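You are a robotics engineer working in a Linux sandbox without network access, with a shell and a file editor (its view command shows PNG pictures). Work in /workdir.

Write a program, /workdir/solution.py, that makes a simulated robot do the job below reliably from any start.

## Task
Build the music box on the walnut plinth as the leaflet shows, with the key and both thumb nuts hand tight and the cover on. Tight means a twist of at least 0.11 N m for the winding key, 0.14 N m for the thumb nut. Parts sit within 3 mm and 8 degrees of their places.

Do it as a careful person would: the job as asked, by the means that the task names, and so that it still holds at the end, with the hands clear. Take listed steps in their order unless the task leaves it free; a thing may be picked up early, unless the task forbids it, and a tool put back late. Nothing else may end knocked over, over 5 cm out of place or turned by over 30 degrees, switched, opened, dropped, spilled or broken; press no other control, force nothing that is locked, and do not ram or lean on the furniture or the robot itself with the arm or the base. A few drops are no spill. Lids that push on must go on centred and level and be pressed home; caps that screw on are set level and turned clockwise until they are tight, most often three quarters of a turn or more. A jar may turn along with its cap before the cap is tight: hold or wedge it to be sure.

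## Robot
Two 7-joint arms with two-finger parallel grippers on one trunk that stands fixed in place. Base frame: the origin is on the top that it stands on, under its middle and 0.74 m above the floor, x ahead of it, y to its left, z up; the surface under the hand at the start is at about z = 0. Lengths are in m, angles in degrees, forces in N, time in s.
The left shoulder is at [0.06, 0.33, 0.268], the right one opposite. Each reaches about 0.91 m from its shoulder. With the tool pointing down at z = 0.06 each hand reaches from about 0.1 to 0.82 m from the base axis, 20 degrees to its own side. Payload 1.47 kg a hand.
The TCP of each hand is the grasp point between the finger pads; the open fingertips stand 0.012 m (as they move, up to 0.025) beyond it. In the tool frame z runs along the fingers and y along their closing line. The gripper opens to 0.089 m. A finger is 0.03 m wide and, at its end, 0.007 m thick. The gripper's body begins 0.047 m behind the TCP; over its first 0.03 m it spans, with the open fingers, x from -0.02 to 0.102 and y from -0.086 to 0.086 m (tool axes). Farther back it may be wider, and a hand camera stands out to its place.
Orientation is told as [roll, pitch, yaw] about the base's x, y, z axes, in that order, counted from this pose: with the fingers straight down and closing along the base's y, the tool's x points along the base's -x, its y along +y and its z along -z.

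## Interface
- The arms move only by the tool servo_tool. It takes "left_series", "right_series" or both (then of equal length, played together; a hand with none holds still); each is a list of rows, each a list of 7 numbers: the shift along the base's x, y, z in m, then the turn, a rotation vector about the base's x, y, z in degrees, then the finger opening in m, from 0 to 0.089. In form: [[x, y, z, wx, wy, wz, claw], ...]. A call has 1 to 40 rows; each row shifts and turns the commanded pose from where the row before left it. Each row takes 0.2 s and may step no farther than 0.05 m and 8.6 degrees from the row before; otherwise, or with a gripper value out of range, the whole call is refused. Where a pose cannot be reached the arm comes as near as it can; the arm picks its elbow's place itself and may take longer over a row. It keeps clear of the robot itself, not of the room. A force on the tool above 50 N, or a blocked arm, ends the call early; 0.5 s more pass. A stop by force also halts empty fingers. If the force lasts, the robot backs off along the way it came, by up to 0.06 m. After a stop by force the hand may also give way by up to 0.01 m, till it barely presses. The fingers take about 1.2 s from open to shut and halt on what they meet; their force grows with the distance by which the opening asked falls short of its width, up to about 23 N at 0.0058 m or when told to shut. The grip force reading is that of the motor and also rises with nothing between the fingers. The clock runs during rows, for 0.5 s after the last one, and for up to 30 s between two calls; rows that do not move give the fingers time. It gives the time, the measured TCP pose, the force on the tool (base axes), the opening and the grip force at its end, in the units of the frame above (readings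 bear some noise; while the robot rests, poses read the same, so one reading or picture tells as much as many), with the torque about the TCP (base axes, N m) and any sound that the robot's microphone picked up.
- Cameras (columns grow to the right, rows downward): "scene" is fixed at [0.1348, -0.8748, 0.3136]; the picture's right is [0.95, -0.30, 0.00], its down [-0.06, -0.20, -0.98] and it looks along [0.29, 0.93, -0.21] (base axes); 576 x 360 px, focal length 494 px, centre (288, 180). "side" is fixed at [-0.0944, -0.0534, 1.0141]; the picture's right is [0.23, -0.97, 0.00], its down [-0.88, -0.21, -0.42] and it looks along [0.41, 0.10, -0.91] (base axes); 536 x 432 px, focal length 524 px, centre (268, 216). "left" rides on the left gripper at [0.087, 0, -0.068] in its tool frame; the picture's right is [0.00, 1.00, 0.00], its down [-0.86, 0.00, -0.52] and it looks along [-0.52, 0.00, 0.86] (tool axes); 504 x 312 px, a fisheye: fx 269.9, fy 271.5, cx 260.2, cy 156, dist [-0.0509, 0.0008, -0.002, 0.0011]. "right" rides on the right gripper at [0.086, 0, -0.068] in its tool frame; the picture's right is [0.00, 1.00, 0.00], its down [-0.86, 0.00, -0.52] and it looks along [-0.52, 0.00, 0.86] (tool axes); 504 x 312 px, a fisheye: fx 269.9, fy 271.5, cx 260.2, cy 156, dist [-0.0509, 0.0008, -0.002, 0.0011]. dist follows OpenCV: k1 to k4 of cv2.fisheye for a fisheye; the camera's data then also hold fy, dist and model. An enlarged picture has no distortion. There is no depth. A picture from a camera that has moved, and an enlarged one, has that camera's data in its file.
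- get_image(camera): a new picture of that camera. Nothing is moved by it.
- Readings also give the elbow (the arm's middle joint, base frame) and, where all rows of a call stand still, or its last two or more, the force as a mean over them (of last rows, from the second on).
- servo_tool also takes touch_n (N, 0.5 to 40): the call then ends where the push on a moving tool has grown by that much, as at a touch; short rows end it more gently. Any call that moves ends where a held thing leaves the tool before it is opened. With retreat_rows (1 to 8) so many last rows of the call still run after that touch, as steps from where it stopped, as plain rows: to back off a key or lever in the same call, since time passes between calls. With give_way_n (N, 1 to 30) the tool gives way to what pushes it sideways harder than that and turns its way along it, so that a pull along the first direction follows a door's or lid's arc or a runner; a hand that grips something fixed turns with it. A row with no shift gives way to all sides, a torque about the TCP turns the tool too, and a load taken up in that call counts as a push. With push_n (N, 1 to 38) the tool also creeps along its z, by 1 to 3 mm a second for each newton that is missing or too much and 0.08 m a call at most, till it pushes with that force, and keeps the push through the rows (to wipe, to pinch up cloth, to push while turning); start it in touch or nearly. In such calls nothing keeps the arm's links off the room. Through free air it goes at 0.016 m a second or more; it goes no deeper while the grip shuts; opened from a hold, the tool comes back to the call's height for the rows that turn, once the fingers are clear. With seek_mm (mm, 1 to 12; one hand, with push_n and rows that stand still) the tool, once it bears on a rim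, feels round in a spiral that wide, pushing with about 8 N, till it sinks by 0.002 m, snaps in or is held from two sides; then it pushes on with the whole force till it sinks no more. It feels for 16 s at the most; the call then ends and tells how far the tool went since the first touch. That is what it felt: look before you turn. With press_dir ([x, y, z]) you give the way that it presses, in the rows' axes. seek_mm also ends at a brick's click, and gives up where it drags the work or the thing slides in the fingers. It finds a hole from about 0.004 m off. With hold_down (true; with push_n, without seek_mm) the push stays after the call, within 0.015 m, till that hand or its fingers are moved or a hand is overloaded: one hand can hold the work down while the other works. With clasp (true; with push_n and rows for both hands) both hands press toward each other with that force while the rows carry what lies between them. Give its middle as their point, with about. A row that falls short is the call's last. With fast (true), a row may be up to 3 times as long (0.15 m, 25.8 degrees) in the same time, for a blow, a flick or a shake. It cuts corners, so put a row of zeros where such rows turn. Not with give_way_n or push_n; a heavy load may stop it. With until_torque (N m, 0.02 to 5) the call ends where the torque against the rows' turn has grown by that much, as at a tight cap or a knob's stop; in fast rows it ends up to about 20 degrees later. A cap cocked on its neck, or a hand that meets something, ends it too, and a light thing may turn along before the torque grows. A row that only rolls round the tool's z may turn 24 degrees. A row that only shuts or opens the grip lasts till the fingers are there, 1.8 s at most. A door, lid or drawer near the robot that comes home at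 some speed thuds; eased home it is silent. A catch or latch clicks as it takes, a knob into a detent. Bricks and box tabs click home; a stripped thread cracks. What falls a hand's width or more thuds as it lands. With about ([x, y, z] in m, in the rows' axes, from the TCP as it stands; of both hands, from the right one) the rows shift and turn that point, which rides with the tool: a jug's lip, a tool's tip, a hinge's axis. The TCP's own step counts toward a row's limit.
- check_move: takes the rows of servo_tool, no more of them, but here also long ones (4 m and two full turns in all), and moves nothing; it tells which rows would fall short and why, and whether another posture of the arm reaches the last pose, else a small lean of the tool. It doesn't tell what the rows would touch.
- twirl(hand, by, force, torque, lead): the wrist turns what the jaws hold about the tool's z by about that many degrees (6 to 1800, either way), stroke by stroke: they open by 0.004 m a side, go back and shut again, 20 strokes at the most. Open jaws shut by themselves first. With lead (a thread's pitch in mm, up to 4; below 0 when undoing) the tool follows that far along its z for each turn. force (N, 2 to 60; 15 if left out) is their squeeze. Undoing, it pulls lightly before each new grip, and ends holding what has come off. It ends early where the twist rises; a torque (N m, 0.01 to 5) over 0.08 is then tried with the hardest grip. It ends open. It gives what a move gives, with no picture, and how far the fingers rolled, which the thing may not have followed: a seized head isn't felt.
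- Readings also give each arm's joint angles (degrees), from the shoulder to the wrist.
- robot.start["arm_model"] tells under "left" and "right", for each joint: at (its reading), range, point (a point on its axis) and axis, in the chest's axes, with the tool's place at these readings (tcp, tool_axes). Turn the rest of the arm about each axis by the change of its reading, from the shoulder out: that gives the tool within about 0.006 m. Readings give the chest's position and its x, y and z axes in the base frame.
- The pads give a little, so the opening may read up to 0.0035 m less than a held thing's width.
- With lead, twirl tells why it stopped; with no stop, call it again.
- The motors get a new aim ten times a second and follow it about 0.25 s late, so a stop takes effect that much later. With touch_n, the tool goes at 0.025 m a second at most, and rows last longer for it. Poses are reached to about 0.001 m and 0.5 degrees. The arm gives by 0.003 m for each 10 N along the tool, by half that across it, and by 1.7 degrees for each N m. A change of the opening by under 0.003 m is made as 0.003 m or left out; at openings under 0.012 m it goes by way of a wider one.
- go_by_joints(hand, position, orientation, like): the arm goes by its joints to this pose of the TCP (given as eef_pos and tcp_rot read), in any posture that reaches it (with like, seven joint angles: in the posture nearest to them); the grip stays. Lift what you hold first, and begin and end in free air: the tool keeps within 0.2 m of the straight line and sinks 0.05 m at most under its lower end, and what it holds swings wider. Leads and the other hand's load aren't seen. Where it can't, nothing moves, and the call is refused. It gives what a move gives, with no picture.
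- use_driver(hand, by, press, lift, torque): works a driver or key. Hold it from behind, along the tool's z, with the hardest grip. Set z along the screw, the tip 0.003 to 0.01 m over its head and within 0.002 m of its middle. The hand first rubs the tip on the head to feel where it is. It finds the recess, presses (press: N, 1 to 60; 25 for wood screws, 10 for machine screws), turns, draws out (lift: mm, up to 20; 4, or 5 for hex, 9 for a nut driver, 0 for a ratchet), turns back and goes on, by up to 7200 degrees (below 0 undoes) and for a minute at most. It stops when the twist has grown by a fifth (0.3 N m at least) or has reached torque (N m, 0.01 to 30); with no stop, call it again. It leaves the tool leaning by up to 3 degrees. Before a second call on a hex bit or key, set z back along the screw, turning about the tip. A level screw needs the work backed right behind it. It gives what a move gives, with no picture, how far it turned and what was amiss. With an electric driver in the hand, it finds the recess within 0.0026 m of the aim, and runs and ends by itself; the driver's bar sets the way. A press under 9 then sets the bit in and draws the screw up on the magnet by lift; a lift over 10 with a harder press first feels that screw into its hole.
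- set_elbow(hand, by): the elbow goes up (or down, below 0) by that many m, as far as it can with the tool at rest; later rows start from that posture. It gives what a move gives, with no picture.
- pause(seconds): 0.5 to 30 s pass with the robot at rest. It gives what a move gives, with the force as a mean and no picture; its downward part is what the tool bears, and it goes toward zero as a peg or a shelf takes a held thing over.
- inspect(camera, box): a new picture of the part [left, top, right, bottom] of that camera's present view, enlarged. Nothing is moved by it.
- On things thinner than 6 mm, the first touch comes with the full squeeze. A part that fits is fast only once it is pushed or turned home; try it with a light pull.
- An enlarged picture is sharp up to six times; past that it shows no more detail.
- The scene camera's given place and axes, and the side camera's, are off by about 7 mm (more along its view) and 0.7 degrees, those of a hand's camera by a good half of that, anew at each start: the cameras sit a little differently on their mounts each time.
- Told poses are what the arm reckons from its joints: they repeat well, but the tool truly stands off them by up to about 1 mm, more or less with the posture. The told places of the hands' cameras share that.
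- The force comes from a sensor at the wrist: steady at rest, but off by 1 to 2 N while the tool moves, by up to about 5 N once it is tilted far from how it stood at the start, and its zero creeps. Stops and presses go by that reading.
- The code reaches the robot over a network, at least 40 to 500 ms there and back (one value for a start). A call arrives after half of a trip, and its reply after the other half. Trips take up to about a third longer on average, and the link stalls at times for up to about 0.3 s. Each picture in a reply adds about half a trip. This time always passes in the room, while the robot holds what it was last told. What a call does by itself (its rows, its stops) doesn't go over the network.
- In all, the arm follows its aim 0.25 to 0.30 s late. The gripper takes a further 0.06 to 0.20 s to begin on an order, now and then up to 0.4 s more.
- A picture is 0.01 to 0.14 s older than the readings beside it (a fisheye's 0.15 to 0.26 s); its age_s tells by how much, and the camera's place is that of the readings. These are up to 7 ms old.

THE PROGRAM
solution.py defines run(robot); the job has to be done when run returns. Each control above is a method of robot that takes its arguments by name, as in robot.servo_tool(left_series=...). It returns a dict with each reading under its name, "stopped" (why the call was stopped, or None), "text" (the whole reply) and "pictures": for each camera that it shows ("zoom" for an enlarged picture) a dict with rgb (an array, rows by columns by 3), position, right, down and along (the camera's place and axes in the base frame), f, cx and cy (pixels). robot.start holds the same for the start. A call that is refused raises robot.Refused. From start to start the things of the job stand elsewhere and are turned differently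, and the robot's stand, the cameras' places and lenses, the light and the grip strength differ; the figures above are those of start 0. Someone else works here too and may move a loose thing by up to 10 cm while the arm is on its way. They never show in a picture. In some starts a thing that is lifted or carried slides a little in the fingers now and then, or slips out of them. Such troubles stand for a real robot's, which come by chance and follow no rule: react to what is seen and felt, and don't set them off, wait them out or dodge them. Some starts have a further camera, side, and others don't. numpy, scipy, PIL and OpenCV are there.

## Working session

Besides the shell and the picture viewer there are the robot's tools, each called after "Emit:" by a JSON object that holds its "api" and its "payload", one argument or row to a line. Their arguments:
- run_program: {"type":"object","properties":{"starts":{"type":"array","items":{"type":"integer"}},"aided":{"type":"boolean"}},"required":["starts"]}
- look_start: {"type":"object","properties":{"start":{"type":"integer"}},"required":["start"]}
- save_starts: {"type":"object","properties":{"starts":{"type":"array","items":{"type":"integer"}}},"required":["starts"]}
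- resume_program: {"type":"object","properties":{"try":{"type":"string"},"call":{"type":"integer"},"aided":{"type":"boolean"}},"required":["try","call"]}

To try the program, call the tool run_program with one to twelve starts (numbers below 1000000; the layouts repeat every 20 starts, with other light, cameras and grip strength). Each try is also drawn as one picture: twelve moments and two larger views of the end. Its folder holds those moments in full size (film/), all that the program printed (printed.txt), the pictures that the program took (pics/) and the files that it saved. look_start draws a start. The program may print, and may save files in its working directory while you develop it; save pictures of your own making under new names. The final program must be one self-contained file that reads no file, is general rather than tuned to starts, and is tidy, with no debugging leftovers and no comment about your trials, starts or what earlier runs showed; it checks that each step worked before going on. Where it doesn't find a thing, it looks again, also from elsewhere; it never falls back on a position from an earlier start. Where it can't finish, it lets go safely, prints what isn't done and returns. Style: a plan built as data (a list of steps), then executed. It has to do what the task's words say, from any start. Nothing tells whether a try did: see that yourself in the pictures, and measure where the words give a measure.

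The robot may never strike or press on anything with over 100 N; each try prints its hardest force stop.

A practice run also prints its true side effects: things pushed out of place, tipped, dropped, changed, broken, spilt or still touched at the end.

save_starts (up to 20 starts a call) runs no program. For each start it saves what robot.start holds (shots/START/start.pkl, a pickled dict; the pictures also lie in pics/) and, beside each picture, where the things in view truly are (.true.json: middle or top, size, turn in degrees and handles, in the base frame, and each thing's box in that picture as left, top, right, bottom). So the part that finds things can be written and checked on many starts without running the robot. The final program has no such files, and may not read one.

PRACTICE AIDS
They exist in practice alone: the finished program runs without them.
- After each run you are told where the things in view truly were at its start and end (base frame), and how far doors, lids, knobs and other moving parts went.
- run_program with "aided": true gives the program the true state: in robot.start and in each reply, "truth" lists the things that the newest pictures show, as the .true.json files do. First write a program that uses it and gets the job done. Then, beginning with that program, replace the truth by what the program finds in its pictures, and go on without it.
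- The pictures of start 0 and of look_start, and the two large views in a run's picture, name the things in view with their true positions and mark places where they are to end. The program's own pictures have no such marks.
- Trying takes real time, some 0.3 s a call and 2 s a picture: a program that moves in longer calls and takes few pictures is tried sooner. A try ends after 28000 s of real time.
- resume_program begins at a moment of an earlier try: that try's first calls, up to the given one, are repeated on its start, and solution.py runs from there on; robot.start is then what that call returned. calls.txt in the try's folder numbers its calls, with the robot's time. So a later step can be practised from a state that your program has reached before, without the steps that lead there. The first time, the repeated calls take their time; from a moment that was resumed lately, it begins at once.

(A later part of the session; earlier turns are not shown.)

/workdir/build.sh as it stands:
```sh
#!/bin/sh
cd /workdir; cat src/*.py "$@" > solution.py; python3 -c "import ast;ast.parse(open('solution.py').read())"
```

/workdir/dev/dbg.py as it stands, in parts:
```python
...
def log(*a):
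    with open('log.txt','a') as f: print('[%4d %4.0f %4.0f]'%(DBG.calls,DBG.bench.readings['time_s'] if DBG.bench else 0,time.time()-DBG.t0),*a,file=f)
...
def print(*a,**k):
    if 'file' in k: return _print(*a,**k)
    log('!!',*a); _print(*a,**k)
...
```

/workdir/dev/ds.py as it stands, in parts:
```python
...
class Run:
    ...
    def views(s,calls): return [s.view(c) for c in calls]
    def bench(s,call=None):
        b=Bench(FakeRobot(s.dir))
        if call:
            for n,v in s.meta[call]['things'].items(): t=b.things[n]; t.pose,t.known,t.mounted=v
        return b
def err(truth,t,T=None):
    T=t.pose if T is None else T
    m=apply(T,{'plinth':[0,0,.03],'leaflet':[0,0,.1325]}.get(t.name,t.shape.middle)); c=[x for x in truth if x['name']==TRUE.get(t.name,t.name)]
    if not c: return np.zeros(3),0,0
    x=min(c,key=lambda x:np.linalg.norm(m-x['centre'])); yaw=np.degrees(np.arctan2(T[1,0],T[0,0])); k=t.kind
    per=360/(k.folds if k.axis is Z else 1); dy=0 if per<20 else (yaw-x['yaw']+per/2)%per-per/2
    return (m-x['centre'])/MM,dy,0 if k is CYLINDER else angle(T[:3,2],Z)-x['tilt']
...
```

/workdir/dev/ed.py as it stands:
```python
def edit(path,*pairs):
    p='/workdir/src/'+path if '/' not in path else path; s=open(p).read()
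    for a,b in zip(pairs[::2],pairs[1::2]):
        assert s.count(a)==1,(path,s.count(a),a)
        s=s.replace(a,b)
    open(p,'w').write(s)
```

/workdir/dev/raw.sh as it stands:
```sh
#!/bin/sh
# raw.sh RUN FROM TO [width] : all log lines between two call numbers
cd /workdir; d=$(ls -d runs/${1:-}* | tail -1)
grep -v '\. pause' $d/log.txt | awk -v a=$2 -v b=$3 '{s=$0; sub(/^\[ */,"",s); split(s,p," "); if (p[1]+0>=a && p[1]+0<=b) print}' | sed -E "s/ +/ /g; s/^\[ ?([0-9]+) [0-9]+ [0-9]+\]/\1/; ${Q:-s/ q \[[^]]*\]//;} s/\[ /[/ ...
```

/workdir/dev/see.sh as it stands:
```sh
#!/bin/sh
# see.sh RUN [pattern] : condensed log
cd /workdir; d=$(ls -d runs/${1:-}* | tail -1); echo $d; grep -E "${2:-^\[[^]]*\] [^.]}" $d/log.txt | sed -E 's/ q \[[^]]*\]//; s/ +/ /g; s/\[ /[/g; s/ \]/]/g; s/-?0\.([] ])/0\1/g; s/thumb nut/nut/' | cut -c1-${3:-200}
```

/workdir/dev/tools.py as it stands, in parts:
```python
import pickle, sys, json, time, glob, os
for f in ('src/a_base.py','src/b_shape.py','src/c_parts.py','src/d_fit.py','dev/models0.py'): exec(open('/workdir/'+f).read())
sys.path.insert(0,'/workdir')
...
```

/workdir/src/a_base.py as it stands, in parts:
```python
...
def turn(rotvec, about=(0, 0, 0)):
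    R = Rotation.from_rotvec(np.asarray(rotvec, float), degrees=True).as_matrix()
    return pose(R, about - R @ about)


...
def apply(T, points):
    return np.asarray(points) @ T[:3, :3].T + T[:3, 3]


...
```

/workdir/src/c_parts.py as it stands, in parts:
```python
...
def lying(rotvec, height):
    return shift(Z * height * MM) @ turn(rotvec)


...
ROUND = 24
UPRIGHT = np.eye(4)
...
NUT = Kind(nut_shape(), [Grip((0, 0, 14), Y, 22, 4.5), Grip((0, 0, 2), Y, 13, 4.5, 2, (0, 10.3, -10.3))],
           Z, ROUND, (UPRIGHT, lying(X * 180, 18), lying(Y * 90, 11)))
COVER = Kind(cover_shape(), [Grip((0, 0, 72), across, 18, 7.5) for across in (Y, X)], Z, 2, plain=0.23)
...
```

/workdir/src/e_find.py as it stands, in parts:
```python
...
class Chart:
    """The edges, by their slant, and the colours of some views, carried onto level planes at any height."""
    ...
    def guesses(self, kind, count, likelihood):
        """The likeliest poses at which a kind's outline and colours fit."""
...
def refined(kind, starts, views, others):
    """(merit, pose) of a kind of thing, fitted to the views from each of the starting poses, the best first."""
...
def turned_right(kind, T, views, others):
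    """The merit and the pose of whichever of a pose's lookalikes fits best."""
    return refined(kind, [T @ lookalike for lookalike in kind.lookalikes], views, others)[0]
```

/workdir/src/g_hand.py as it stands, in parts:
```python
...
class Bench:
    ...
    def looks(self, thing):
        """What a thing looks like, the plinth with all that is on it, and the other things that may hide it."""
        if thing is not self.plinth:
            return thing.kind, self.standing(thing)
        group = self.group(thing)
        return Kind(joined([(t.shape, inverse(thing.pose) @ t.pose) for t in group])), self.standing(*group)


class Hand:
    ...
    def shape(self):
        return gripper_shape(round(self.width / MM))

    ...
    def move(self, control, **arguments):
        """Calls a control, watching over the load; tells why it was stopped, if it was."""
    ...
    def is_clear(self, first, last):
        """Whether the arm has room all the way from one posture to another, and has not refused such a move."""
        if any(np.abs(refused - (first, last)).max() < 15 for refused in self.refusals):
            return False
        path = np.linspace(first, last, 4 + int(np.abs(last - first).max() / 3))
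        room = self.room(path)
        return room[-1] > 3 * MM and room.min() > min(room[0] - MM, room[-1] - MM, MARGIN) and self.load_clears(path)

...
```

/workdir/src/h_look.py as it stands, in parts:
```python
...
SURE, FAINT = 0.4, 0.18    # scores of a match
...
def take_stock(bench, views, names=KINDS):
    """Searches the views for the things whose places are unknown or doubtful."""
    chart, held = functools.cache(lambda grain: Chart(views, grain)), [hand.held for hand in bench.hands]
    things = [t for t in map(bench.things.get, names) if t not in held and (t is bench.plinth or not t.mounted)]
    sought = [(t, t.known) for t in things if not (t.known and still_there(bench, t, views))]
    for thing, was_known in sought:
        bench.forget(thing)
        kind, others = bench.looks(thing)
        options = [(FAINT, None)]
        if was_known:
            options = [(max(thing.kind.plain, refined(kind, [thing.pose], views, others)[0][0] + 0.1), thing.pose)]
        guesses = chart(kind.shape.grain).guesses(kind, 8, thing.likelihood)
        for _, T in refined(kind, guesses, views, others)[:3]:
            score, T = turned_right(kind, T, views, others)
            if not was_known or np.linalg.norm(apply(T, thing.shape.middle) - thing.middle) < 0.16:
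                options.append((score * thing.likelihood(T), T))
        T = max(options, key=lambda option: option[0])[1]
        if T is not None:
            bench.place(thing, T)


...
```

```bash
cd /workdir && cat > dev/x24.py <<'EOF'
exec(open('/workdir/dev/ds.py').read())
R=Run('041_start350')
def tumbled(kind,T,views,others):
    middle=apply(T,kind.shape.middle)
    return refined(kind,[turn(v,middle)@T for v in Rotation.create_group('I').as_rotvec(degrees=True)],views,others)
for calls in ([643,646],[661,664],[681,684],[861,864],[907,910]):
    b=R.bench(calls[1]); t=b.things['second thumb nut']; views=R.views(calls); kind,others=b.looks(t); t0=time.time()
    T=refined(kind,[t.pose]+Chart(views).guesses(kind,3,t.likelihood),views,others)[0][1]; s,T=turned_right(kind,T,views,others); t1=time.time()
    F=tumbled(kind,T,views,others); s2,T2=turned_right(kind,F[0][1],views,others)
    print(calls,'%.2f'%s,err(R.truth,t,T)[::2],'%.0fs'%(t1-t0),'->',np.round([f[0] for f in F[:5]],2),'%.2f'%s2,err(R.truth,t,T2)[::2],'%.0fs'%(time.time()-t1))
EOF
OMP_NUM_THREADS=1 python3 dev/x24.py
```

```text
[643, 646] 0.27 (array([ 1.2 , -2.97, -0.2 ]), -10.401298833032982) 1s -> [0.64 0.63 0.63 0.63 0.63] 0.63 (array([-0.09,  0.15, -0.85]), -0.27387244656942045) 6s
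[661, 664] 0.32 (array([-4.77, -0.89, -5.46]), -30.28833795069393) 1s -> [0.68 0.68 0.68 0.41 0.32] 0.68 (array([ 0.18,  0.08, -0.79]), -0.6810341610540931) 6s
[681, 684] 0.30 (array([-1.6 , -1.71, -3.8 ]), -57.721829554328316) 1s -> [0.54 0.54 0.31 0.3  0.3 ] 0.55 (array([ 0.58, -0.1 , -0.76]), -0.10725022054349154) 6s
[861, 864] 0.23 (array([ 1.22, -2.34, -6.82]), -39.065652285170586) 1s -> [0.68 0.67 0.67 0.25 0.24] 0.68 (array([-0.13,  0.29, -1.12]), -0.4523296827030805) 6s
[907, 910] 0.28 (array([-1.6 , -3.44,  2.33]), 27.894631086743146) 1s -> [0.64 0.63 0.63 0.29 0.29] 0.64 (array([ 0.12, -0.04, -1.3 ]), -0.20038998568171706) 6s
```

```bash
cd /workdir && python3 - <<'EOF'
import glob,re,collections,numpy as np
S=collections.defaultdict(list)
for d in glob.glob('runs/0[34][0-9]_*'):
    if int(d[5:8])<36: continue
    try: L=open(d+'/log.txt').read().split('\n')
    except: continue
    for l in L:
        m=re.search(r'\] !?STUDY (.*?) (\d\.\d\d) .*ERR \[(.*?)\]',l)
        if m:
            e=np.linalg.norm([float(x) for x in m[3].split()]); S[m[1].split()[-1],e<2.5].append(float(m[2]))
for k in sorted(S): print(k,len(S[k]),np.percentile(S[k],[0,5,25,50,100]).round(2))
EOF
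```

```text
('barrel', np.True_) 29 [0.47 0.49 0.53 0.58 0.66]
('bedplate', np.True_) 28 [0.43 0.44 0.49 0.53 0.62]
('comb', np.True_) 22 [0.57 0.61 0.62 0.65 0.81]
('cover', np.True_) 20 [0.36 0.39 0.43 0.46 0.57]
('cylinder', np.True_) 33 [0.38 0.39 0.44 0.5  0.61]
('governor', np.True_) 35 [0.48 0.5  0.54 0.57 0.67]
('key', np.False_) 1 [0.33 0.33 0.33 0.33 0.33]
('key', np.True_) 46 [0.59 0.63 0.68 0.7  0.75]
('nut', np.False_) 9 [0.03 0.05 0.1  0.18 0.32]
('nut', np.True_) 92 [0.5  0.6  0.64 0.69 0.76]
('plinth', np.True_) 19 [0.35 0.36 0.4  0.43 0.51]
```

```bash
cd /workdir && python3 - <<'EOF'
exec(open('/workdir/dev/ed.py').read())
edit('c_parts.py', "Z, ROUND, (UPRIGHT, lying(X * 180, 18), lying(Y * 90, 11)))", "Z, ROUND, (UPRIGHT, lying(X * 180, 18), lying(Y * 90, 11), lying(Y * 62, 5.8)))")
edit('e_find.py', """    return refined(kind, [T @ lookalike for lookalike in kind.lookalikes], views, others)[0]
""", """    return refined(kind, [T @ lookalike for lookalike in kind.lookalikes], views, others)[0]


def tumbled(kind, T, views, others):
    \"\"\"The merit and the pose of a thing that lies at about the same place, whichever way round.\"\"\"
    middle = apply(T, kind.shape.middle)
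    starts = [turn(rotvec, middle) @ T for rotvec in Rotation.create_group('I').as_rotvec(degrees=True)]
    return turned_right(kind, refined(kind, starts, views, others)[0][1], views, others)
""")
edit('h_look.py', """    score, T = turned_right(kind, T, views, others)
    if score < thing.kind.plain:
""", """    score, T = turned_right(kind, T, views, others)
    if score < SURE and len(kind.rests) > 1:
        anyhow = tumbled(kind, T, views, others)
        if anyhow[0] > max(SURE, score + 0.1):
            score, T = anyhow
    if score < thing.kind.plain:
""")
edit('g_hand.py', """        if any(np.abs(refused - (first, last)).max() < 15 for refused in self.refusals):
            return False
""", """        alike = [np.abs(refused - (first, last)).max(1) < 15 for refused in self.refusals]
        if sum(same_end * (1 + same_start) for same_start, same_end in alike) > 1:
            return False
""", "and has not refused such a move.", "and is not known to refuse such a move.")
EOF
cat dev/r1.py; ls runs/041_start350/state06*; echo "DBG.resume='/workdir/runs/041_start350/state0632.pkl'" > dev/r1.py; ./build.sh dev/dbg.py dev/r1.py; grep -n "^63[0-3]\b" runs/041_start350/calls.txt | cut -c1-150
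```

```text
DBG.stop=4
runs/041_start350/state0609.pkl
runs/041_start350/state0632.pkl
runs/041_start350/state0670.pkl
630:630 1330.0 s servo_tool
631:631 1331.3 s servo_tool
632:632 1333.4 s servo_tool
633:633 1335.5 s servo_tool
```

Emit:
{"api": "resume_program", "payload": {
  "try": "041_start350",
  "call": 632,
  "aided": true
}}

```text
start 350: the program ran to its end; ended at 1739 s after 149 calls; force stops 0; side effects: none; picture: runs/042_start350/film.png
truly, at the start (base frame, m): walnut plinth middle [0.279, -0.102, 0.03], turned -84.0 degrees; bedplate middle [0.358, 0.103, 0.03], turned -61.0 degrees; spring barrel middle [0.134, 0.18, 0.008], turned 37.0 degrees; pinned cylinder middle [0.273, -0.325, 0.024], turned -90.0 degrees; fan governor middle [0.231, 0.245, 0.017], turned 55.0 degrees; steel comb middle [0.274, -0.428, 0.021], turned -90.0 degrees; clear cover middle [0.408, -0.444, 0.045], turned 126.0 degrees; winding key middle [0.264, 0.078, 0.013], turned -88.0 degrees; thumb nut middle [0.246, -0.233, 0.009], turned 154.0 degrees; thumb nut middle [0.21, -0.41, 0.017], turned -90.0 degrees; music box leaflet middle [0.556, -0.068, 0.133], turned -88.0 degrees; cover board middle [0.295, -0.37, 0.016], turned -90.0 degrees; tape measure middle [0.6, -0.62, 0.033], turned -65.0 degrees; movement board middle [0.275, 0.12, 0.009], turned -90.0 degrees; pen pot middle [0.6, 0.38, 0.049], turned -70.0 degrees
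truly, at the end (base frame, m): walnut plinth middle [0.279, -0.102, 0.03], turned -84.0 degrees; bedplate middle [0.278, -0.102, 0.039], turned -84.0 degrees; spring barrel middle [0.281, -0.048, 0.038], turned -166.0 degrees; pinned cylinder middle [0.292, -0.111, 0.046], turned -84.0 degrees; fan governor middle [0.293, -0.167, 0.047], turned -84.0 degrees; steel comb middle [0.266, -0.115, 0.04], turned -84.0 degrees; clear cover middle [0.279, -0.102, 0.057], turned 96.0 degrees; winding key middle [0.281, -0.048, 0.057], turned -90.0 degrees; thumb nut middle [0.256, -0.091, 0.054], turned 115.0 degrees; thumb nut middle [0.262, -0.14, 0.054], turned -62.0 degrees
The music box is built.
```

```bash
cd /workdir && ./build.sh dev/dbg.py
```

```text
(no output)
```

Emit:
{"api": "run_program", "payload": {
  "starts": [341,344,345,348,352,354],
  "aided": true
}}

```text
start 341: the program ran to its end; ended at 1840 s after 846 calls; force stops 0; side effects: none; picture: runs/043_start341/film.png
truly, at the start (base frame, m): walnut plinth middle [0.327, -0.018, 0.03], turned -85.0 degrees; bedplate middle [0.401, 0.222, 0.032], turned -108.0 degrees; spring barrel middle [0.201, 0.302, 0.008], turned -165.0 degrees; pinned cylinder middle [0.288, -0.214, 0.019], turned 27.0 degrees; fan governor middle [0.286, 0.302, 0.025], turned -127.0 degrees; steel comb middle [0.328, -0.31, 0.021], turned -86.0 degrees; clear cover middle [0.407, -0.247, 0.047], turned -86.0 degrees; winding key middle [0.311, 0.158, 0.013], turned 10.0 degrees; thumb nut middle [0.227, -0.158, 0.017], turned -93.0 degrees; thumb nut middle [0.281, -0.3, 0.017], turned -32.0 degrees; music box leaflet middle [0.596, -0.073, 0.133], turned -86.0 degrees; movement board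 middle [0.331, 0.236, 0.009], turned -90.0 degrees; cover board middle [0.345, -0.251, 0.016], turned -86.0 degrees
truly, at the end (base frame, m): walnut plinth middle [0.326, -0.017, 0.03], turned -85.0 degrees; bedplate middle [0.326, -0.017, 0.039], turned -87.0 degrees; spring barrel middle [0.331, 0.037, 0.038], turned 66.0 degrees; pinned cylinder middle [0.339, -0.027, 0.046], turned -86.0 degrees; fan governor middle [0.338, -0.082, 0.047], turned -83.0 degrees; steel comb middle [0.313, -0.03, 0.04], turned -85.0 degrees; clear cover middle [0.327, -0.016, 0.057], turned -85.0 degrees; winding key middle [0.331, 0.037, 0.057], turned 170.0 degrees; thumb nut middle [0.304, -0.005, 0.054], turned -171.0 degrees; thumb nut middle [0.308, -0.055, 0.054], turned -28.0 degrees
While mounting the comb: neither camera can get a view.
While mounting the comb: neither camera can get a view.
While mounting the comb: neither camera can get a view.
While mounting the comb: neither camera can get a view.
While mounting the comb: neither camera can get a view.
The music box is built.

start 344: the program ran to its end; ended at 1539 s after 729 calls; force stops 0; side effects: none; picture: runs/043_start344/film.png
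truly, at the start (base frame, m): walnut plinth middle [0.327, -0.033, 0.03], turned -93.0 degrees; bedplate middle [0.373, 0.22, 0.032], turned -90.0 degrees; spring barrel middle [0.246, 0.335, 0.012], turned 91.0 degrees; pinned cylinder middle [0.323, -0.225, 0.024], turned -90.0 degrees; fan governor middle [0.189, 0.236, 0.017], turned 85.0 degrees; steel comb middle [0.324, -0.328, 0.021], turned -90.0 degrees; clear cover middle [0.469, -0.329, 0.046], turned -26.0 degrees; winding key middle [0.295, 0.104, 0.005], turned -32.0 degrees; thumb nut middle [0.392, -0.202, 0.017], turned -155.0 degrees; thumb nut middle [0.26, -0.31, 0.017], turned -90.0 degrees; music box leaflet middle [0.587, 0.108, 0.133], turned -86.0 degrees; movement board middle [0.325, 0.22, 0.009], turned -90.0 degrees; cover board middle [0.345, -0.27, 0.016], turned -90.0 degrees; pen pot middle [0.65, 0.48, 0.049], turned -70.0 degrees
truly, at the end (base frame, m): walnut plinth middle [0.327, -0.033, 0.03], turned -93.0 degrees; bedplate middle [0.327, -0.033, 0.039], turned -94.0 degrees; spring barrel middle [0.339, 0.021, 0.038], turned -167.0 degrees; pinned cylinder middle [0.339, -0.043, 0.046], turned -94.0 degrees; fan governor middle [0.331, -0.099, 0.047], turned 85.0 degrees; steel comb middle [0.312, -0.043, 0.04], turned -93.0 degrees; clear cover middle [0.327, -0.033, 0.057], turned 87.0 degrees; winding key middle [0.339, 0.021, 0.057], turned 57.0 degrees; thumb nut middle [0.304, -0.068, 0.054], turned 161.0 degrees; thumb nut middle [0.306, -0.018, 0.054], turned -116.0 degrees
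The music box is built.

start 345: the program ran to its end; ended at 1712 s after 753 calls; force stops 0; side effects: none; picture: runs/043_start345/film.png
truly, at the start (base frame, m): walnut plinth middle [0.302, -0.113, 0.03], turned -110.0 degrees; bedplate middle [0.382, 0.136, 0.032], turned -82.0 degrees; spring barrel middle [0.298, 0.175, 0.016], turned 49.0 degrees; pinned cylinder middle [0.28, -0.275, 0.019], turned 18.0 degrees; fan governor middle [0.168, 0.247, 0.017], turned -101.0 degrees; steel comb middle [0.324, -0.428, 0.021], turned -90.0 degrees; clear cover middle [0.407, -0.371, 0.047], turned -90.0 degrees; winding key middle [0.261, 0.064, 0.013], turned 67.0 degrees; thumb nut middle [0.268, -0.364, 0.017], turned -54.0 degrees; thumb nut middle [0.281, -0.423, 0.017], turned 116.0 degrees; music box leaflet middle [0.601, -0.077, 0.133], turned -93.0 degrees; movement board middle [0.335, 0.129, 0.009], turned -82.0 degrees; cover board middle [0.345, -0.37, 0.016], turned -90.0 degrees
truly, at the end (base frame, m): walnut plinth middle [0.288, -0.1, 0.03], turned -99.0 degrees; bedplate middle [0.289, -0.099, 0.039], turned -99.0 degrees; spring barrel middle [0.306, -0.047, 0.038], turned -14.0 degrees; pinned cylinder middle [0.299, -0.113, 0.046], turned -99.0 degrees; fan governor middle [0.287, -0.166, 0.047], turned -98.0 degrees; steel comb middle [0.273, -0.108, 0.04], turned -99.0 degrees; clear cover middle [0.289, -0.1, 0.057], turned 81.0 degrees; winding key middle [0.305, -0.047, 0.057], turned -168.0 degrees; thumb nut middle [0.27, -0.082, 0.054], turned 90.0 degrees; thumb nut middle [0.262, -0.132, 0.054], turned 139.0 degrees
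While tightening the first thumb nut: the first thumb nut is not tight on its seat.
The music box is built.

start 348: the program ran to its end; ended at 1594 s after 752 calls; force stops 0; side effects: none; picture: runs/043_start348/film.png
truly, at the start (base frame, m): walnut plinth middle [0.307, -0.017, 0.03], turned -88.0 degrees; bedplate middle [0.389, 0.21, 0.032], turned -70.0 degrees; spring barrel middle [0.194, 0.268, 0.008], turned -34.0 degrees; pinned cylinder middle [0.282, -0.166, 0.019], turned 135.0 degrees; fan governor middle [0.248, 0.281, 0.025], turned -88.0 degrees; steel comb middle [0.324, -0.328, 0.021], turned -90.0 degrees; clear cover middle [0.441, -0.338, 0.047], turned 171.0 degrees; winding key middle [0.274, 0.115, 0.011], turned 37.0 degrees; thumb nut middle [0.264, -0.24, 0.017], turned 83.0 degrees; thumb nut middle [0.26, -0.31, 0.017], turned -90.0 degrees; movement board middle [0.325, 0.22, 0.009], turned -90.0 degrees; music box leaflet middle [0.601, 0.019, 0.133], turned -87.0 degrees; cover board middle [0.345, -0.27, 0.016], turned -90.0 degrees; pen pot middle [0.65, 0.48, 0.049], turned -70.0 degrees
truly, at the end (base frame, m): walnut plinth middle [0.307, -0.017, 0.03], turned -88.0 degrees; bedplate middle [0.307, -0.017, 0.039], turned -89.0 degrees; spring barrel middle [0.314, 0.037, 0.038], turned 127.0 degrees; pinned cylinder middle [0.32, -0.027, 0.046], turned -89.0 degrees; fan governor middle [0.317, -0.082, 0.047], turned -89.0 degrees; steel comb middle [0.293, -0.029, 0.04], turned -88.0 degrees; clear cover middle [0.308, -0.018, 0.057], turned 92.0 degrees; winding key middle [0.314, 0.037, 0.057], turned -98.0 degrees; thumb nut middle [0.288, -0.054, 0.054], turned 66.0 degrees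; thumb nut middle [0.286, -0.004, 0.054], turned -98.0 degrees
While mounting the first thumb nut: the first thumb nut is not where it was.
The music box is built.

start 352: the program ran to its end; ended at 1495 s after 702 calls; force stops 0; side effects: none; picture: runs/043_start352/film.png
truly, at the start (base frame, m): walnut plinth middle [0.32, 0.016, 0.03], turned -92.0 degrees; bedplate middle [0.38, 0.251, 0.032], turned -126.0 degrees; spring barrel middle [0.153, 0.242, 0.008], turned -114.0 degrees; pinned cylinder middle [0.391, -0.132, 0.019], turned 29.0 degrees; fan governor middle [0.257, 0.335, 0.025], turned 89.0 degrees; steel comb middle [0.325, -0.272, 0.021], turned -90.0 degrees; clear cover middle [0.427, -0.3, 0.045], turned -97.0 degrees; winding key middle [0.243, 0.219, 0.013], turned -69.0 degrees; thumb nut middle [0.237, -0.204, 0.017], turned 101.0 degrees; thumb nut middle [0.261, -0.254, 0.017], turned -90.0 degrees; music box leaflet middle [0.593, 0.112, 0.133], turned -91.0 degrees; cover board middle [0.346, -0.214, 0.016], turned -90.0 degrees; movement board middle [0.325, 0.27, 0.009], turned -90.0 degrees; tape measure middle [0.65, -0.47, 0.033], turned -65.0 degrees
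truly, at the end (base frame, m): walnut plinth middle [0.319, 0.016, 0.03], turned -92.0 degrees; bedplate middle [0.32, 0.015, 0.039], turned -94.0 degrees; spring barrel middle [0.331, 0.069, 0.038], turned -22.0 degrees; pinned cylinder middle [0.331, 0.005, 0.046], turned -94.0 degrees; fan governor middle [0.323, -0.051, 0.047], turned -94.0 degrees; steel comb middle [0.305, 0.006, 0.04], turned -93.0 degrees; clear cover middle [0.32, 0.017, 0.057], turned -92.0 degrees; winding key middle [0.331, 0.069, 0.057], turned -153.0 degrees; thumb nut middle [0.297, -0.019, 0.054], turned -178.0 degrees; thumb nut middle [0.299, 0.031, 0.054], turned 66.0 degrees
The music box is built.

start 354: the program ran to its end; ended at 1487 s after 720 calls; force stops 0; side effects: none; picture: runs/043_start354/film.png
truly, at the start (base frame, m): walnut plinth middle [0.31, -0.016, 0.03], turned -88.0 degrees; bedplate middle [0.375, 0.242, 0.03], turned 97.0 degrees; spring barrel middle [0.197, 0.34, 0.008], turned 36.0 degrees; pinned cylinder middle [0.323, -0.23, 0.024], turned -90.0 degrees; fan governor middle [0.294, 0.242, 0.025], turned 149.0 degrees; steel comb middle [0.324, -0.333, 0.021], turned -90.0 degrees; clear cover middle [0.475, -0.348, 0.043], turned 75.0 degrees; winding key middle [0.404, 0.1, 0.005], turned -145.0 degrees; thumb nut middle [0.285, -0.193, 0.017], turned -68.0 degrees; thumb nut middle [0.26, -0.315, 0.017], turned -90.0 degrees; cover board middle [0.345, -0.275, 0.016], turned -90.0 degrees; music box leaflet middle [0.589, -0.02, 0.133], turned -93.0 degrees; movement board middle [0.325, 0.22, 0.009], turned -90.0 degrees
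truly, at the end (base frame, m): walnut plinth middle [0.309, -0.015, 0.03], turned -88.0 degrees; bedplate middle [0.31, -0.015, 0.039], turned -90.0 degrees; spring barrel middle [0.317, 0.039, 0.038], turned 87.0 degrees; pinned cylinder middle [0.322, -0.025, 0.046], turned -90.0 degrees; fan governor middle [0.319, -0.081, 0.047], turned 90.0 degrees; steel comb middle [0.296, -0.027, 0.04], turned -89.0 degrees; clear cover middle [0.31, -0.014, 0.057], turned -89.0 degrees; winding key middle [0.317, 0.039, 0.057], turned 97.0 degrees; thumb nut middle [0.289, -0.052, 0.054], turned 44.0 degrees; thumb nut middle [0.288, -0.002, 0.054], turned -125.0 degrees
The music box is built.
```

```bash
cd /workdir && sh dev/see.sh 043_start341 '\] (!|==|PLAN|SEAT)' 150 | awk '/mounting the gov/{f=1} f' | head -40; sh dev/see.sh 043_start345 '\] (!|==|PLAN|SEAT|STUDY plinth|track bedp|track plinth)' 170 | head -70
```

```text
[392 702 1128] == mounting the governor
[400 718 1147] ! stale comb ERR [-306.7 -77.7 -0.4] yaw 104 tilt 90/0
[406 731 1162] PLAN governor [('l', 26, 'tilt 7'), ('l', 26, 'tilt 8')]
[445 792 1222] SEAT governor [-0.2 -0.3 -0.9] [0.4 0 -0.2]
[445 792 1222] SEAT governor [-0.2 -0.3 -0.9] [0.4 0 -0.2]
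[445 792 1222] == mounting the comb
[452 808 1240] ! moved comb 0.86 [140.1 -311.3 49.2] [-90 1.5 48.8] ERR [-191.7 1.9 21.2] yaw 135 tilt 90/0
[459 824 1257] !STUDY comb 0.14 [63.3 -393.1 27.1] [-93.5 12. -120.7] moved 112.0 ERR [-260 -84.1 -1.] yaw -35 tilt 93/0 [456, 459]
[466 847 1287] !! While mounting the comb: neither camera can get a view.
[466 847 1287] == mounting the comb
[473 864 1313] ! stale comb ERR [-316.3 -58.7 21.6] yaw 81 tilt 90/0
[475 874 1321] !! While mounting the comb: neither camera can get a view.
[475 874 1321] == mounting the comb
[482 888 1344] ! moved comb 0.65 [107.4 -316. 55.3] [-89.9 -4. -113.7] ERR [-216.2 -8.4 27.4] yaw -28 tilt 90/0
[483 897 1351] !! While mounting the comb: neither camera can get a view.
[483 897 1351] == mounting the comb
[489 907 1368] ! stale comb ERR [-216.2 -8.4 27.4] yaw -28 tilt 90/0
[490 916 1375] !! While mounting the comb: neither camera can get a view.
[490 916 1375] == mounting the comb
[496 926 1392] ! stale comb ERR [-216.2 -8.4 27.4] yaw -28 tilt 90/0
[497 934 1398] !! While mounting the comb: neither camera can get a view.
[497 934 1398] == mounting the comb
[503 944 1412] ! moved comb 0.48 [-19.5 -389.7 32.1] [-89.8 1.7 -165.1] ERR [-346. -84.4 4.2] yaw -79 tilt 90/0
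[509 958 1431] !STUDY comb 0.06 [-16.7 -385.7 20.6] [41.3 -20.9 146.6] moved 6.9 ERR [-343.3 -78.9 7.4] yaw -127 tilt 45/0 [506, 509]
[523 995 1467] !STUDY comb 0.22 [72.9 -270.6 23.7] [-159.8 -28.5 104.1] moved 77.4 ERR [-251.2 43.9 -3.5] yaw -170 tilt 146/0 [520, 523]
[537 1027 1503] !STUDY comb 0.15 [61.8 -394.5 18.1] [153.9 42.4 70.5] moved 23.1 ERR [-258.6 -88.2 -4.] yaw 157 tilt 132/0 [534, 537]
[575 1108 1580] PLAN comb [('r', 70, 'tilt 0'), ('r', 70, 'tilt 0')]
[619 1176 1662] SEAT comb [0.2 -0.5 0.4] [0.3 -0.8 0.2]
[619 1176 1662] SEAT comb [0.2 -0.5 0.4] [0.3 -0.8 0.2]
[619 1176 1662] == mounting the first nut
[631 1195 1694] PLAN first nut [('r', 22, 'tilt 7'), ('r', 22, 'tilt 7')]
[670 1253 1765] SEAT first nut [0 0 5.9] [-0.2 0.1 1.8]
[670 1253 1765] SEAT first nut [0 0 5.9] [-0.2 0.1 1.8]
[670 1253 1765] == tightening the first nut
[676 1262 1773] SEAT first nut [-0.1 0.1 6.] [-0.1 0.1 3.]
[676 1262 1773] SEAT first nut [-0.1 0.1 6.] [-0.1 0.1 3.]
[677 1266 1776] !like right [53 -3 0 139 0 44 158] got [39 -3 14 139 1 44 157]
[699 1453 2014] SEAT first nut [-0.2 0.1 0.3] [-0.1 -0.1 -6.3]
[699 1453 2014] SEAT first nut [-0.2 0.1 0.3] [-0.1 -0.1 -6.3]
[699 1453 2014] == mounting the second nut
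runs/043_start345
[0 0 0] == calibrating the left camera
[2 1 3] == calibrating the right camera
[4 3 7] == finding the plinth and the parts
[38 65 399] == tuning the left camera
[58 127 443] == tuning the right camera
[80 176 478] == measuring the plinth
[86 187 488] STUDY plinth 0.41 [302.5 -112.2 -0.6] [0 0 -109.6] moved 2.1 ERR [0.5 0.8 -0.6] yaw 0 tilt 0/0 [83, 86]
[86 187 488] == mounting the bedplate
[94 203 507] ! stale second nut ERR [-13.6 73.7 30.2] yaw -22 tilt 82/0
[100 217 521] PLAN bedplate [('l', 58, 'tilt 0'), ('l', 58, 'tilt 0')]
[105 229 529] track bedplate 0.65 moved [0.1 0.1 0.2] [-0.1 0 -0.1] ERR [0.4 -0.5 -0.1] yaw -0 tilt 0/0
[108 233 532] track bedplate 0.65 moved [-0.2 0 0] [-0.1 -0.1 0.1] ERR [0.2 -0.5 -0.1] yaw -0 tilt 0/0
[119 248 553] track plinth 0.61 moved [-0.2 0.1 0] [0 0 -0.1] ERR [0.3 0.9 -0.5] yaw 0 tilt 0/0
[127 256 566] track plinth 0.48 moved [0.2 -0.1 0] [0 0 0] ERR [0.5 0.8 -0.6] yaw 0 tilt 0/0
[141 291 609] SEAT bedplate [-0.6 0.2 -0.5] [-0.1 0.1 0.4]
[141 291 609] SEAT bedplate [-0.6 0.2 -0.5] [-0.1 0.1 0.4]
[141 291 609] == mounting the spring barrel
[150 310 625] ! stale second nut ERR [-13.6 73.7 30.2] yaw -22 tilt 82/0
[156 319 642] PLAN spring barrel [('l', 33, 'tilt 0'), ('l', 33, 'tilt 0')]
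[175 348 675] track bedplate 0.64 moved [-0.3 0 0.2] [0 0 0.2] ERR [0.1 -0.2 -0.4] yaw -1 tilt 0/0
[183 356 686] track bedplate 0.69 moved [0.1 -0.1 0.1] [0 0 0] ERR [0.2 -0.3 -0.2] yaw -0 tilt 0/0
[198 388 717] SEAT spring barrel [0.1 -0.2 0.2] [-0.1 -0.6 -1.6]
[198 388 717] SEAT spring barrel [0.1 -0.2 0.2] [-0.1 -0.6 -1.6]
[198 388 717] == mounting the winding key
[204 399 727] ! stale second nut ERR [-13.6 73.7 30.2] yaw -22 tilt 82/0
[210 408 749] PLAN winding key [('l', 34, 'tilt 0'), ('l', 34, 'tilt 53'), ('r', 5, 'tilt 52'), ('r', 5, 'tilt 0')]
[225 448 777] !REFUSED go_by_joints left [-59 -37 84 146 102 77 51] 
[243 483 814] !like left [42 2 0 78 0 100 27] got [30 2 13 78 0 101 27]
[251 494 829] track bedplate 0.54 moved [-0.3 0.3 0.2] [0 0 0.2] ERR [-0.1 0 -0.1] yaw -0 tilt 0/0
[258 502 838] track bedplate 0.57 moved [0 0 0.1] [0 0 0] ERR [-0.1 0 0] yaw -0 tilt 0/0
[270 522 858] SEAT winding key [0 -0.6 2.3] [-0.6 0.8 -0.3]
[270 522 858] SEAT winding key [0 -0.6 2.3] [-0.6 0.8 -0.3]
[270 522 858] == tightening the winding key
[276 532 868] SEAT winding key [-0.1 -0.5 2.] [-0.2 0 0]
[276 532 868] SEAT winding key [-0.1 -0.5 2.] [-0.2 0 0]
[323 620 997] SEAT winding key [1.2 -0.3 -0.7] [-0.3 0.5 4.7]
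[323 620 997] SEAT winding key [1.2 -0.3 -0.7] [-0.3 0.5 4.7]
[323 620 997] == mounting the cylinder
[329 630 1011] ! moved second nut 0.48 [279.9 -424.6 5.4] [3.6 5.5 67.] ERR [-0.2 -1. -2.7] yaw -49 tilt 7/0
[335 642 1025] PLAN cylinder [('r', 22, 'tilt 0'), ('r', 22, 'tilt 0')]
[356 676 1056] track bedplate 0.65 moved [0.2 0 0] [0 0 -0.9] ERR [0.2 0 0.1] yaw -0 tilt 0/0
[362 682 1063] track bedplate 0.66 moved [0.2 -0.1 0] [0 0 -0.1] ERR [0.3 -0.1 0.1] yaw -0 tilt 0/0
[377 709 1095] SEAT cylinder [0.1 -0.2 0] [0.9 2.1 0]
[377 709 1095] SEAT cylinder [0.1 -0.2 0] [0.9 2.1 0]
[377 709 1095] == mounting the governor
[392 744 1156] PLAN governor [('r', 26, 'tilt 8'), ('r', 26, 'tilt 7')]
[416 808 1202] track bedplate 0.64 moved [0.2 0.4 0.1] [0 0 0.1] ERR [0.5 0.3 0.2] yaw -0 tilt 0/0
[423 816 1211] track bedplate 0.66 moved [-0.1 0.1 0.1] [0 0 0] ERR [0.4 0.4 0.2] yaw -0 tilt 0/0
[439 843 1237] SEAT governor [0.1 -0.3 -1.] [0.8 0.5 -1.]
[439 843 1237] SEAT governor [0.1 -0.3 -1.] [0.8 0.5 -1.]
[439 843 1237] == mounting the comb
[451 863 1256] PLAN comb [('r', 70, 'tilt 0'), ('r', 70, 'tilt 0')]
[470 893 1284] track plinth 0.40 moved [0.4 -0.6 -0.2] [0 -0.1 0.5] ERR [0.8 -0.2 0] yaw 0 tilt 0/0
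[476 900 1292] track plinth 0.41 moved [0 -0.3 -0.1] [0 0 0] ERR [0.8 -0.5 -0.1] yaw 0 tilt 0/0
[492 932 1337] SEAT comb [-0.1 0.4 -0.4] [-0.1 -0.5 0.1]
[492 932 1337] SEAT comb [-0.1 0.4 -0.4] [-0.1 -0.5 0.1]
[492 932 1337] == mounting the first nut
[504 952 1368] PLAN first nut [('r', 22, 'tilt 14'), ('r', 22, 'tilt 15')]
[525 989 1409] track plinth 0.47 moved [-0.8 0.8 -0.1] [0 0 0] ERR [0 0.3 -0.2] yaw 0 tilt 0/0
[533 999 1422] track plinth 0.51 moved [0.2 -0.1 -0.1] [0 0 0] ERR [0.2 0.2 -0.3] yaw 0 tilt 0/0
[545 1020 1447] SEAT first nut [-0.2 -0.2 5.8] [0 0.4 -2.7]
[545 1020 1447] SEAT first nut [-0.2 -0.2 5.8] [0 0.4 -2.7]
[545 1020 1447] == tightening the first nut
[551 1029 1455] SEAT first nut [-0.4 -0.2 6.1] [0.2 0.4 -4.4]
[551 1029 1455] SEAT first nut [-0.4 -0.2 6.1] [0.2 0.4 -4.4]
[569 1240 1805] !! While tightening the first nut: the first thumb nut is not tight on its seat.
[569 1240 1805] == tightening the first nut
[576 1250 1819] !STUDY first nut 0.28 [232. -90.5 4.2] [34.8 1.9 77.8] moved 71.1 ERR [-32.9 -9.4 -42.5] yaw -13 tilt 35/0 [573, 576]
[582 1263 1833] STUDY plinth 0.34 [289. -98.2 -0.1] [0 0 -98.8] moved 19.0 ERR [0 0.8 -0.1] yaw 0 tilt 0/0 [579, 582]
```

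```bash
cd /workdir && Q=' ' sh dev/raw.sh 043_start345 551 600 330 | grep -v "go_by\|STOCK"; grep -h "twirl" runs/04[13]_*/log.txt | sed -E 's/.*-> //; s/ +/ /g' | cut -c1-20,60-260 | head -12;  sh dev/see.sh 043_start341 'comb' 150 | head -8
```

```text
551 STUDY first nut 0.66 [286.6 -91.8 50.6] [0.2 -0.4 125.9] moved 0.4 ERR [-0.3 0.2 -0.4] yaw 29 tilt 0/0 [548 551]
551 SEAT first nut [-0.4 -0.2 6.1] [0.2 0.4 -4.4]
551 SEAT first nut [-0.4 -0.2 6.1] [0.2 0.4 -4.4]
553 . servo r 1 [0 0 0 0 0 0] -> [286.9 -91.5 124.7] [0.1 -0.1 142.4] F [-0.9 -1.1 -0.5] Tz 0.0 w 31.9 q [42 -18 4 154 2 44 82]  
554 . servo r 4 [0 0 -15. 0 0 0] {t6} -> [286.5 -91.6 110.5] [0.1 -0.1 142.4] F [-0.7 -1.2 -0.2] Tz 0.01 w 31.9 q [42 -16 4 155 2 41 83]  
556 track first nut 0.73 moved [0.2 0 0] [0 0 0] ERR [-0.1 0.2 -0.4] yaw 46 tilt 0/0
557 . servo r 6 [0 0 -21. 0 0 0] {t6} -> [286.2 -91.9 88.4] [0.1 -0.1 142.4] F [-0.3 -1.5 -0.6] Tz 0.01 w 31.9 q [42 -13 5 156 2 36 83]  
559 track first nut 0.75 moved [0.1 0 0] [0 0 0] ERR [0 0.2 -0.4] yaw 46 tilt 0/0
560 . servo r 6 [1. 0 -4. 0 0 0] {t4.0} -> [287.5 -91.6 85.1] [0.1 -0.1 142.4] F [-0.5 -1.5 -0.3] Tz 0.0 w 31.9 q [42 -12 5 156 2 36 83]  
561 . servo r 1 [0 0 0 0 0 0] -> [287.1 -92.1 84.9] [0.2 -0.1 142.4] F [-2.3 -3.3 -0.6] Tz 0.0 w 22.0 q [42 -12 5 156 2 36 83]  
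562 . twirl r {'by': 1440 'torque': 0.25 'lead': 1.0} -> [287.1 -92.2 81.6] [0.3 -0.8 62.1] F [-1.0 -1.7 -0.1] Tz 0.01 w 32.7 q [13 -14 36 157 15 35 153]  fingers rolled: 980.0 strokes: 6
563 . twirl r {'by': 1440 'torque': 0.25 'lead': 1.0} -> [287. -92.1 77.8] [0.3 -0.1 21.5] F [-1.9 -0.8 0.6] Tz 0.02 w 32.7 q [-19 -27 70 155 40 42 176]  fingers rolled: 940.0 strokes: 6
564 . twirl r {'by': 1440 'torque': 0.25 'lead': 1.0} -> [286.6 -87.8 87.5] [-2.1 0.1 164.3] F [-1.0 -1.5 -0.4] Tz 0.01 w 0.0 q [12 -16 37 157 18 35 49]  the grip shut on nothing fingers rolled: 258.0 strokes: 3
565 . twirl r {'by': 1440 'torque': 0.25 'lead': 1.0} -> [286.6 -87.8 87.5] [-2.1 0.1 164.3] F [-1.0 -1.1 -0.5] Tz 0.01 w 0.0 q [12 -16 37 157 18 35 49]  the jaws are shut and hold nothing fingers rolled: 0.0 strokes: 0
566 . twirl r {'by': 1440 'torque': 0.25 'lead': 1.0} -> [286.6 -87.8 87.5] [-2.1 0.1 164.3] F [-0.8 -1.2 -0.3] Tz 0.01 w 0.0 q [12 -16 37 157 18 35 49]  the jaws are shut and hold nothing fingers rolled: 0.0 strokes: 0
567 . twirl r {'by': 1440 'torque': 0.25 'lead': 1.0} -> [286.6 -87.8 87.5] [-2.1 0.1 164.3] F [-0.7 -1.8 -0.3] Tz 0.01 w 0.0 q [12 -16 37 157 18 35 49]  the jaws are shut and hold nothing fingers rolled: 0.0 strokes: 0
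568 . servo r 1 [0 0 0 0 0 0] -> [286.6 -87.9 87.4] [-2.1 0.1 164.3] F [-0.8 -1.2 -0.6] Tz 0.01 w 31.9 q [12 -16 37 157 18 35 49]  
569 . servo r 11 [0 0 50 0 0 0] {t12} -> [286.1 -88. 137.7] [-2.2 0.1 164.3] F [-0.8 -1.5 -0.4] Tz 0.01 w 31.9 q [14 -25 33 154 20 47 47]  
569 !! While tightening the first nut: the first thumb nut is not tight on its seat.
569 == tightening the first nut
571 . servo r 1 [0 0 0 0 0 0] -> [294.8 -82.1 146.3] [0.1 0.0 -150.0] F [-0.8 -1.7 -0.5] Tz 0.01 w 88.9 q [45 -18 2 150 0 48 16]  
576 !STUDY first nut 0.28 [232. -90.5 4.2] [34.8 1.9 77.8] moved 71.1 ERR [-32.9 -9.4 -42.5] yaw -13 tilt 35/0 [573 576]
582 STUDY plinth 0.34 [289. -98.2 -0.1] [0 0 -98.8] moved 19.0 ERR [0 0.8 -0.1] yaw 0 tilt 0/0 [579 582]
588 STUDY first nut 0.64 [270.3 -81.2 44.4] [-0.2 0.3 173.5] moved 10.0 ERR [0.2 0.8 -0.6] yaw 83 tilt 0/0 [585 588]
588 SEAT first nut [-0.2 -0.1 -0.3] [0.2 -0.3 2.4]
588 SEAT first nut [-0.2 -0.1 -0.3] [0.2 -0.3 2.4]
590 . servo r 1 [0 0 0 0 0 0] -> [270.2 -81.7 118.9] [-0.1 -0.2 157.0] F [-0.7 -1.6 -0.6] Tz 0.01 w 31.9 q [47 -18 3 155 2 43 71]  
591 . servo r 4 [0 0 -15. 0 0 0] {t6} -> [270.1 -81.4 104.2] [0.0 -0.2 157.0] F [-0.7 -1.7 -0.2] Tz 0.01 w 31.9 q [46 -16 3 156 2 40 71]  
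593 track first nut 0.70 moved [-0.2 0 0.1] [0 0 0] ERR [0 0.8 -0.5] yaw 66 tilt 0/0
594 . servo r 6 [0 0 -21. 0 0 0] {t6} -> [269.6 -81.4 83.2] [0.0 -0.2 157.0] F [-0.8 -1.6 -0.3] Tz 0.01 w 31.9 q [46 -12 4 157 2 35 72]  
596 track first nut 0.70 moved [0 -0.2 0.1] [0 0.1 0] ERR [-0.1 0.6 -0.4] yaw 66 tilt 0/0
597 . servo r 5 [0 0 -4. 0 0 0] {t4.0} -> [270 -81.2 78.6] [-0.1 -0.2 157.0] F [-0.9 -1.4 -0.4] Tz 0.01 w 31.9 q [46 -12 4 157 2 34 72]  
598 . servo r 1 [0 0 0 0 0 0] -> [269.9 -81.4 78.7] [0.0 -0.2 157.0] F [-1.2 -2.3 0.0] Tz 0.03 w 20.5 q [46 -12 4 157 2 34 72]  
599 . twirl r {'by': 1440 'torque': 0.25 'lead': 1.0} -> [269.7 -81.3 78.6] [0.0 -0.1 155.6] F [-0.9 -1.3 -0.3] Tz 0.01 w 31.5 q [46 -12 4 157 2 34 73]  the twist at the wrist rose to the torque asked for fingers rolled: 1.0 strokes: 2
600 . servo r 1 [0 0 0 0 0 0] -> [269.7 -81.3 78.6] [0.0 -0.1 155.6] F [-0.8 -1.4 -0.6] Tz 0.01 w 31.5 q [46 -12 4 157 2 34 73]  
[236.7 -38.9 81.1] [ -0.01 w 32.7 q [ 16 -12 45 154 15 36 154] room 70 fingers rolled: 1190.0 strokes: 7
[236.6 -38.2 77.9] [0.0 w 31.5 q [ -4 -18 66 153 28 38 175] room 70 fingers rolled: 930.0 strokes: 6
[236.3 -38.7 78.1] [Tz 0.01 w 31.5 q [ 24 -11 36 155 11 34 20] room 70 the twist at the wrist rose to the torque asked for fingers rolled: 54.0 strokes: 2
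[237.8 -88.8 82.2] [0.02 w 32.7 q [ 7 -26 52 161 33 41 150] room 70 fingers rolled: 1210.0 strokes: 7
[236.5 -86.1 84.5] [0.01 w 79.4 q [ 2 -29 56 160 40 44 175] room 70 fingers rolled: 930.0 strokes: 6
[237.1 -89.4 84.6] [Tz 0.01 w 31.5 q [ 30 -20 25 162 18 36 28] room 70 the twist at the wrist rose to the torque asked for fingers rolled: 10.0 strokes: 2
[ 182.2 -103.2 83.7]z -0.01 w 32.4 q [ 16 -42 54 168 46 50 167] room 54 fingers rolled: 990.0 strokes: 7
[ 181.7 -103.2 80.5]Tz 0.0 w 31.6 q [ 16 -42 56 167 46 49 157] room 52 fingers rolled: 890.0 strokes: 6
[ 181.4 -103.4 79.1]Tz 0.0 w 31.6 q [ 31 -32 38 169 30 41 74] room 66 the twist at the wrist rose to the torque asked for fingers rolled: 296.0 strokes: 4
[ 175.4 -153.2 82.2]z 0.0 w 31.6 q [ 31 -48 36 177 34 51 148] room 36 fingers rolled: 960.0 strokes: 6
[ 173.8 -143.8 80.7] 0.0 w 31.6 q [ 30 -46 39 175 36 50 128] room 38 fingers rolled: 880.0 strokes: 6
[ 173.3 -147.1 79.8]] Tz 0.0 w 31.6 q [ 38 -44 28 177 27 47 68] room 43 the twist at the wrist rose to the torque asked for fingers rolled: 301.0 strokes: 5
runs/043_start341
[37 56 367] found comb 0.80 [21.9 -392.8 27.5] [-90.1 -8.4 17.6] ERR [-306.7 -77.7 -0.4] yaw 104 tilt 90/0
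[91 183 470] ! stale comb ERR [-306.7 -77.7 -0.4] yaw 104 tilt 90/0
[148 276 572] ! stale comb ERR [-306.7 -77.7 -0.4] yaw 104 tilt 90/0
[206 396 774] ! stale comb ERR [-306.7 -77.7 -0.4] yaw 104 tilt 90/0
[347 636 1064] ! stale comb ERR [-306.7 -77.7 -0.4] yaw 104 tilt 90/0
[400 718 1147] ! stale comb ERR [-306.7 -77.7 -0.4] yaw 104 tilt 90/0
[445 792 1222] == mounting the comb
```

```bash
cd /workdir && ls runs/043_start341/f004*_stock* runs/043_start341/f003*_stock* runs/043_start341/f0452*
```

```text
runs/043_start341/f0037_stock0.jpg
runs/043_start341/f0037_stock4.jpg
runs/043_start341/f0037_stock8.jpg
runs/043_start341/f0452_stock0.jpgls: cannot access 'runs/043_start341/f004*_stock*': No such file or directory
```

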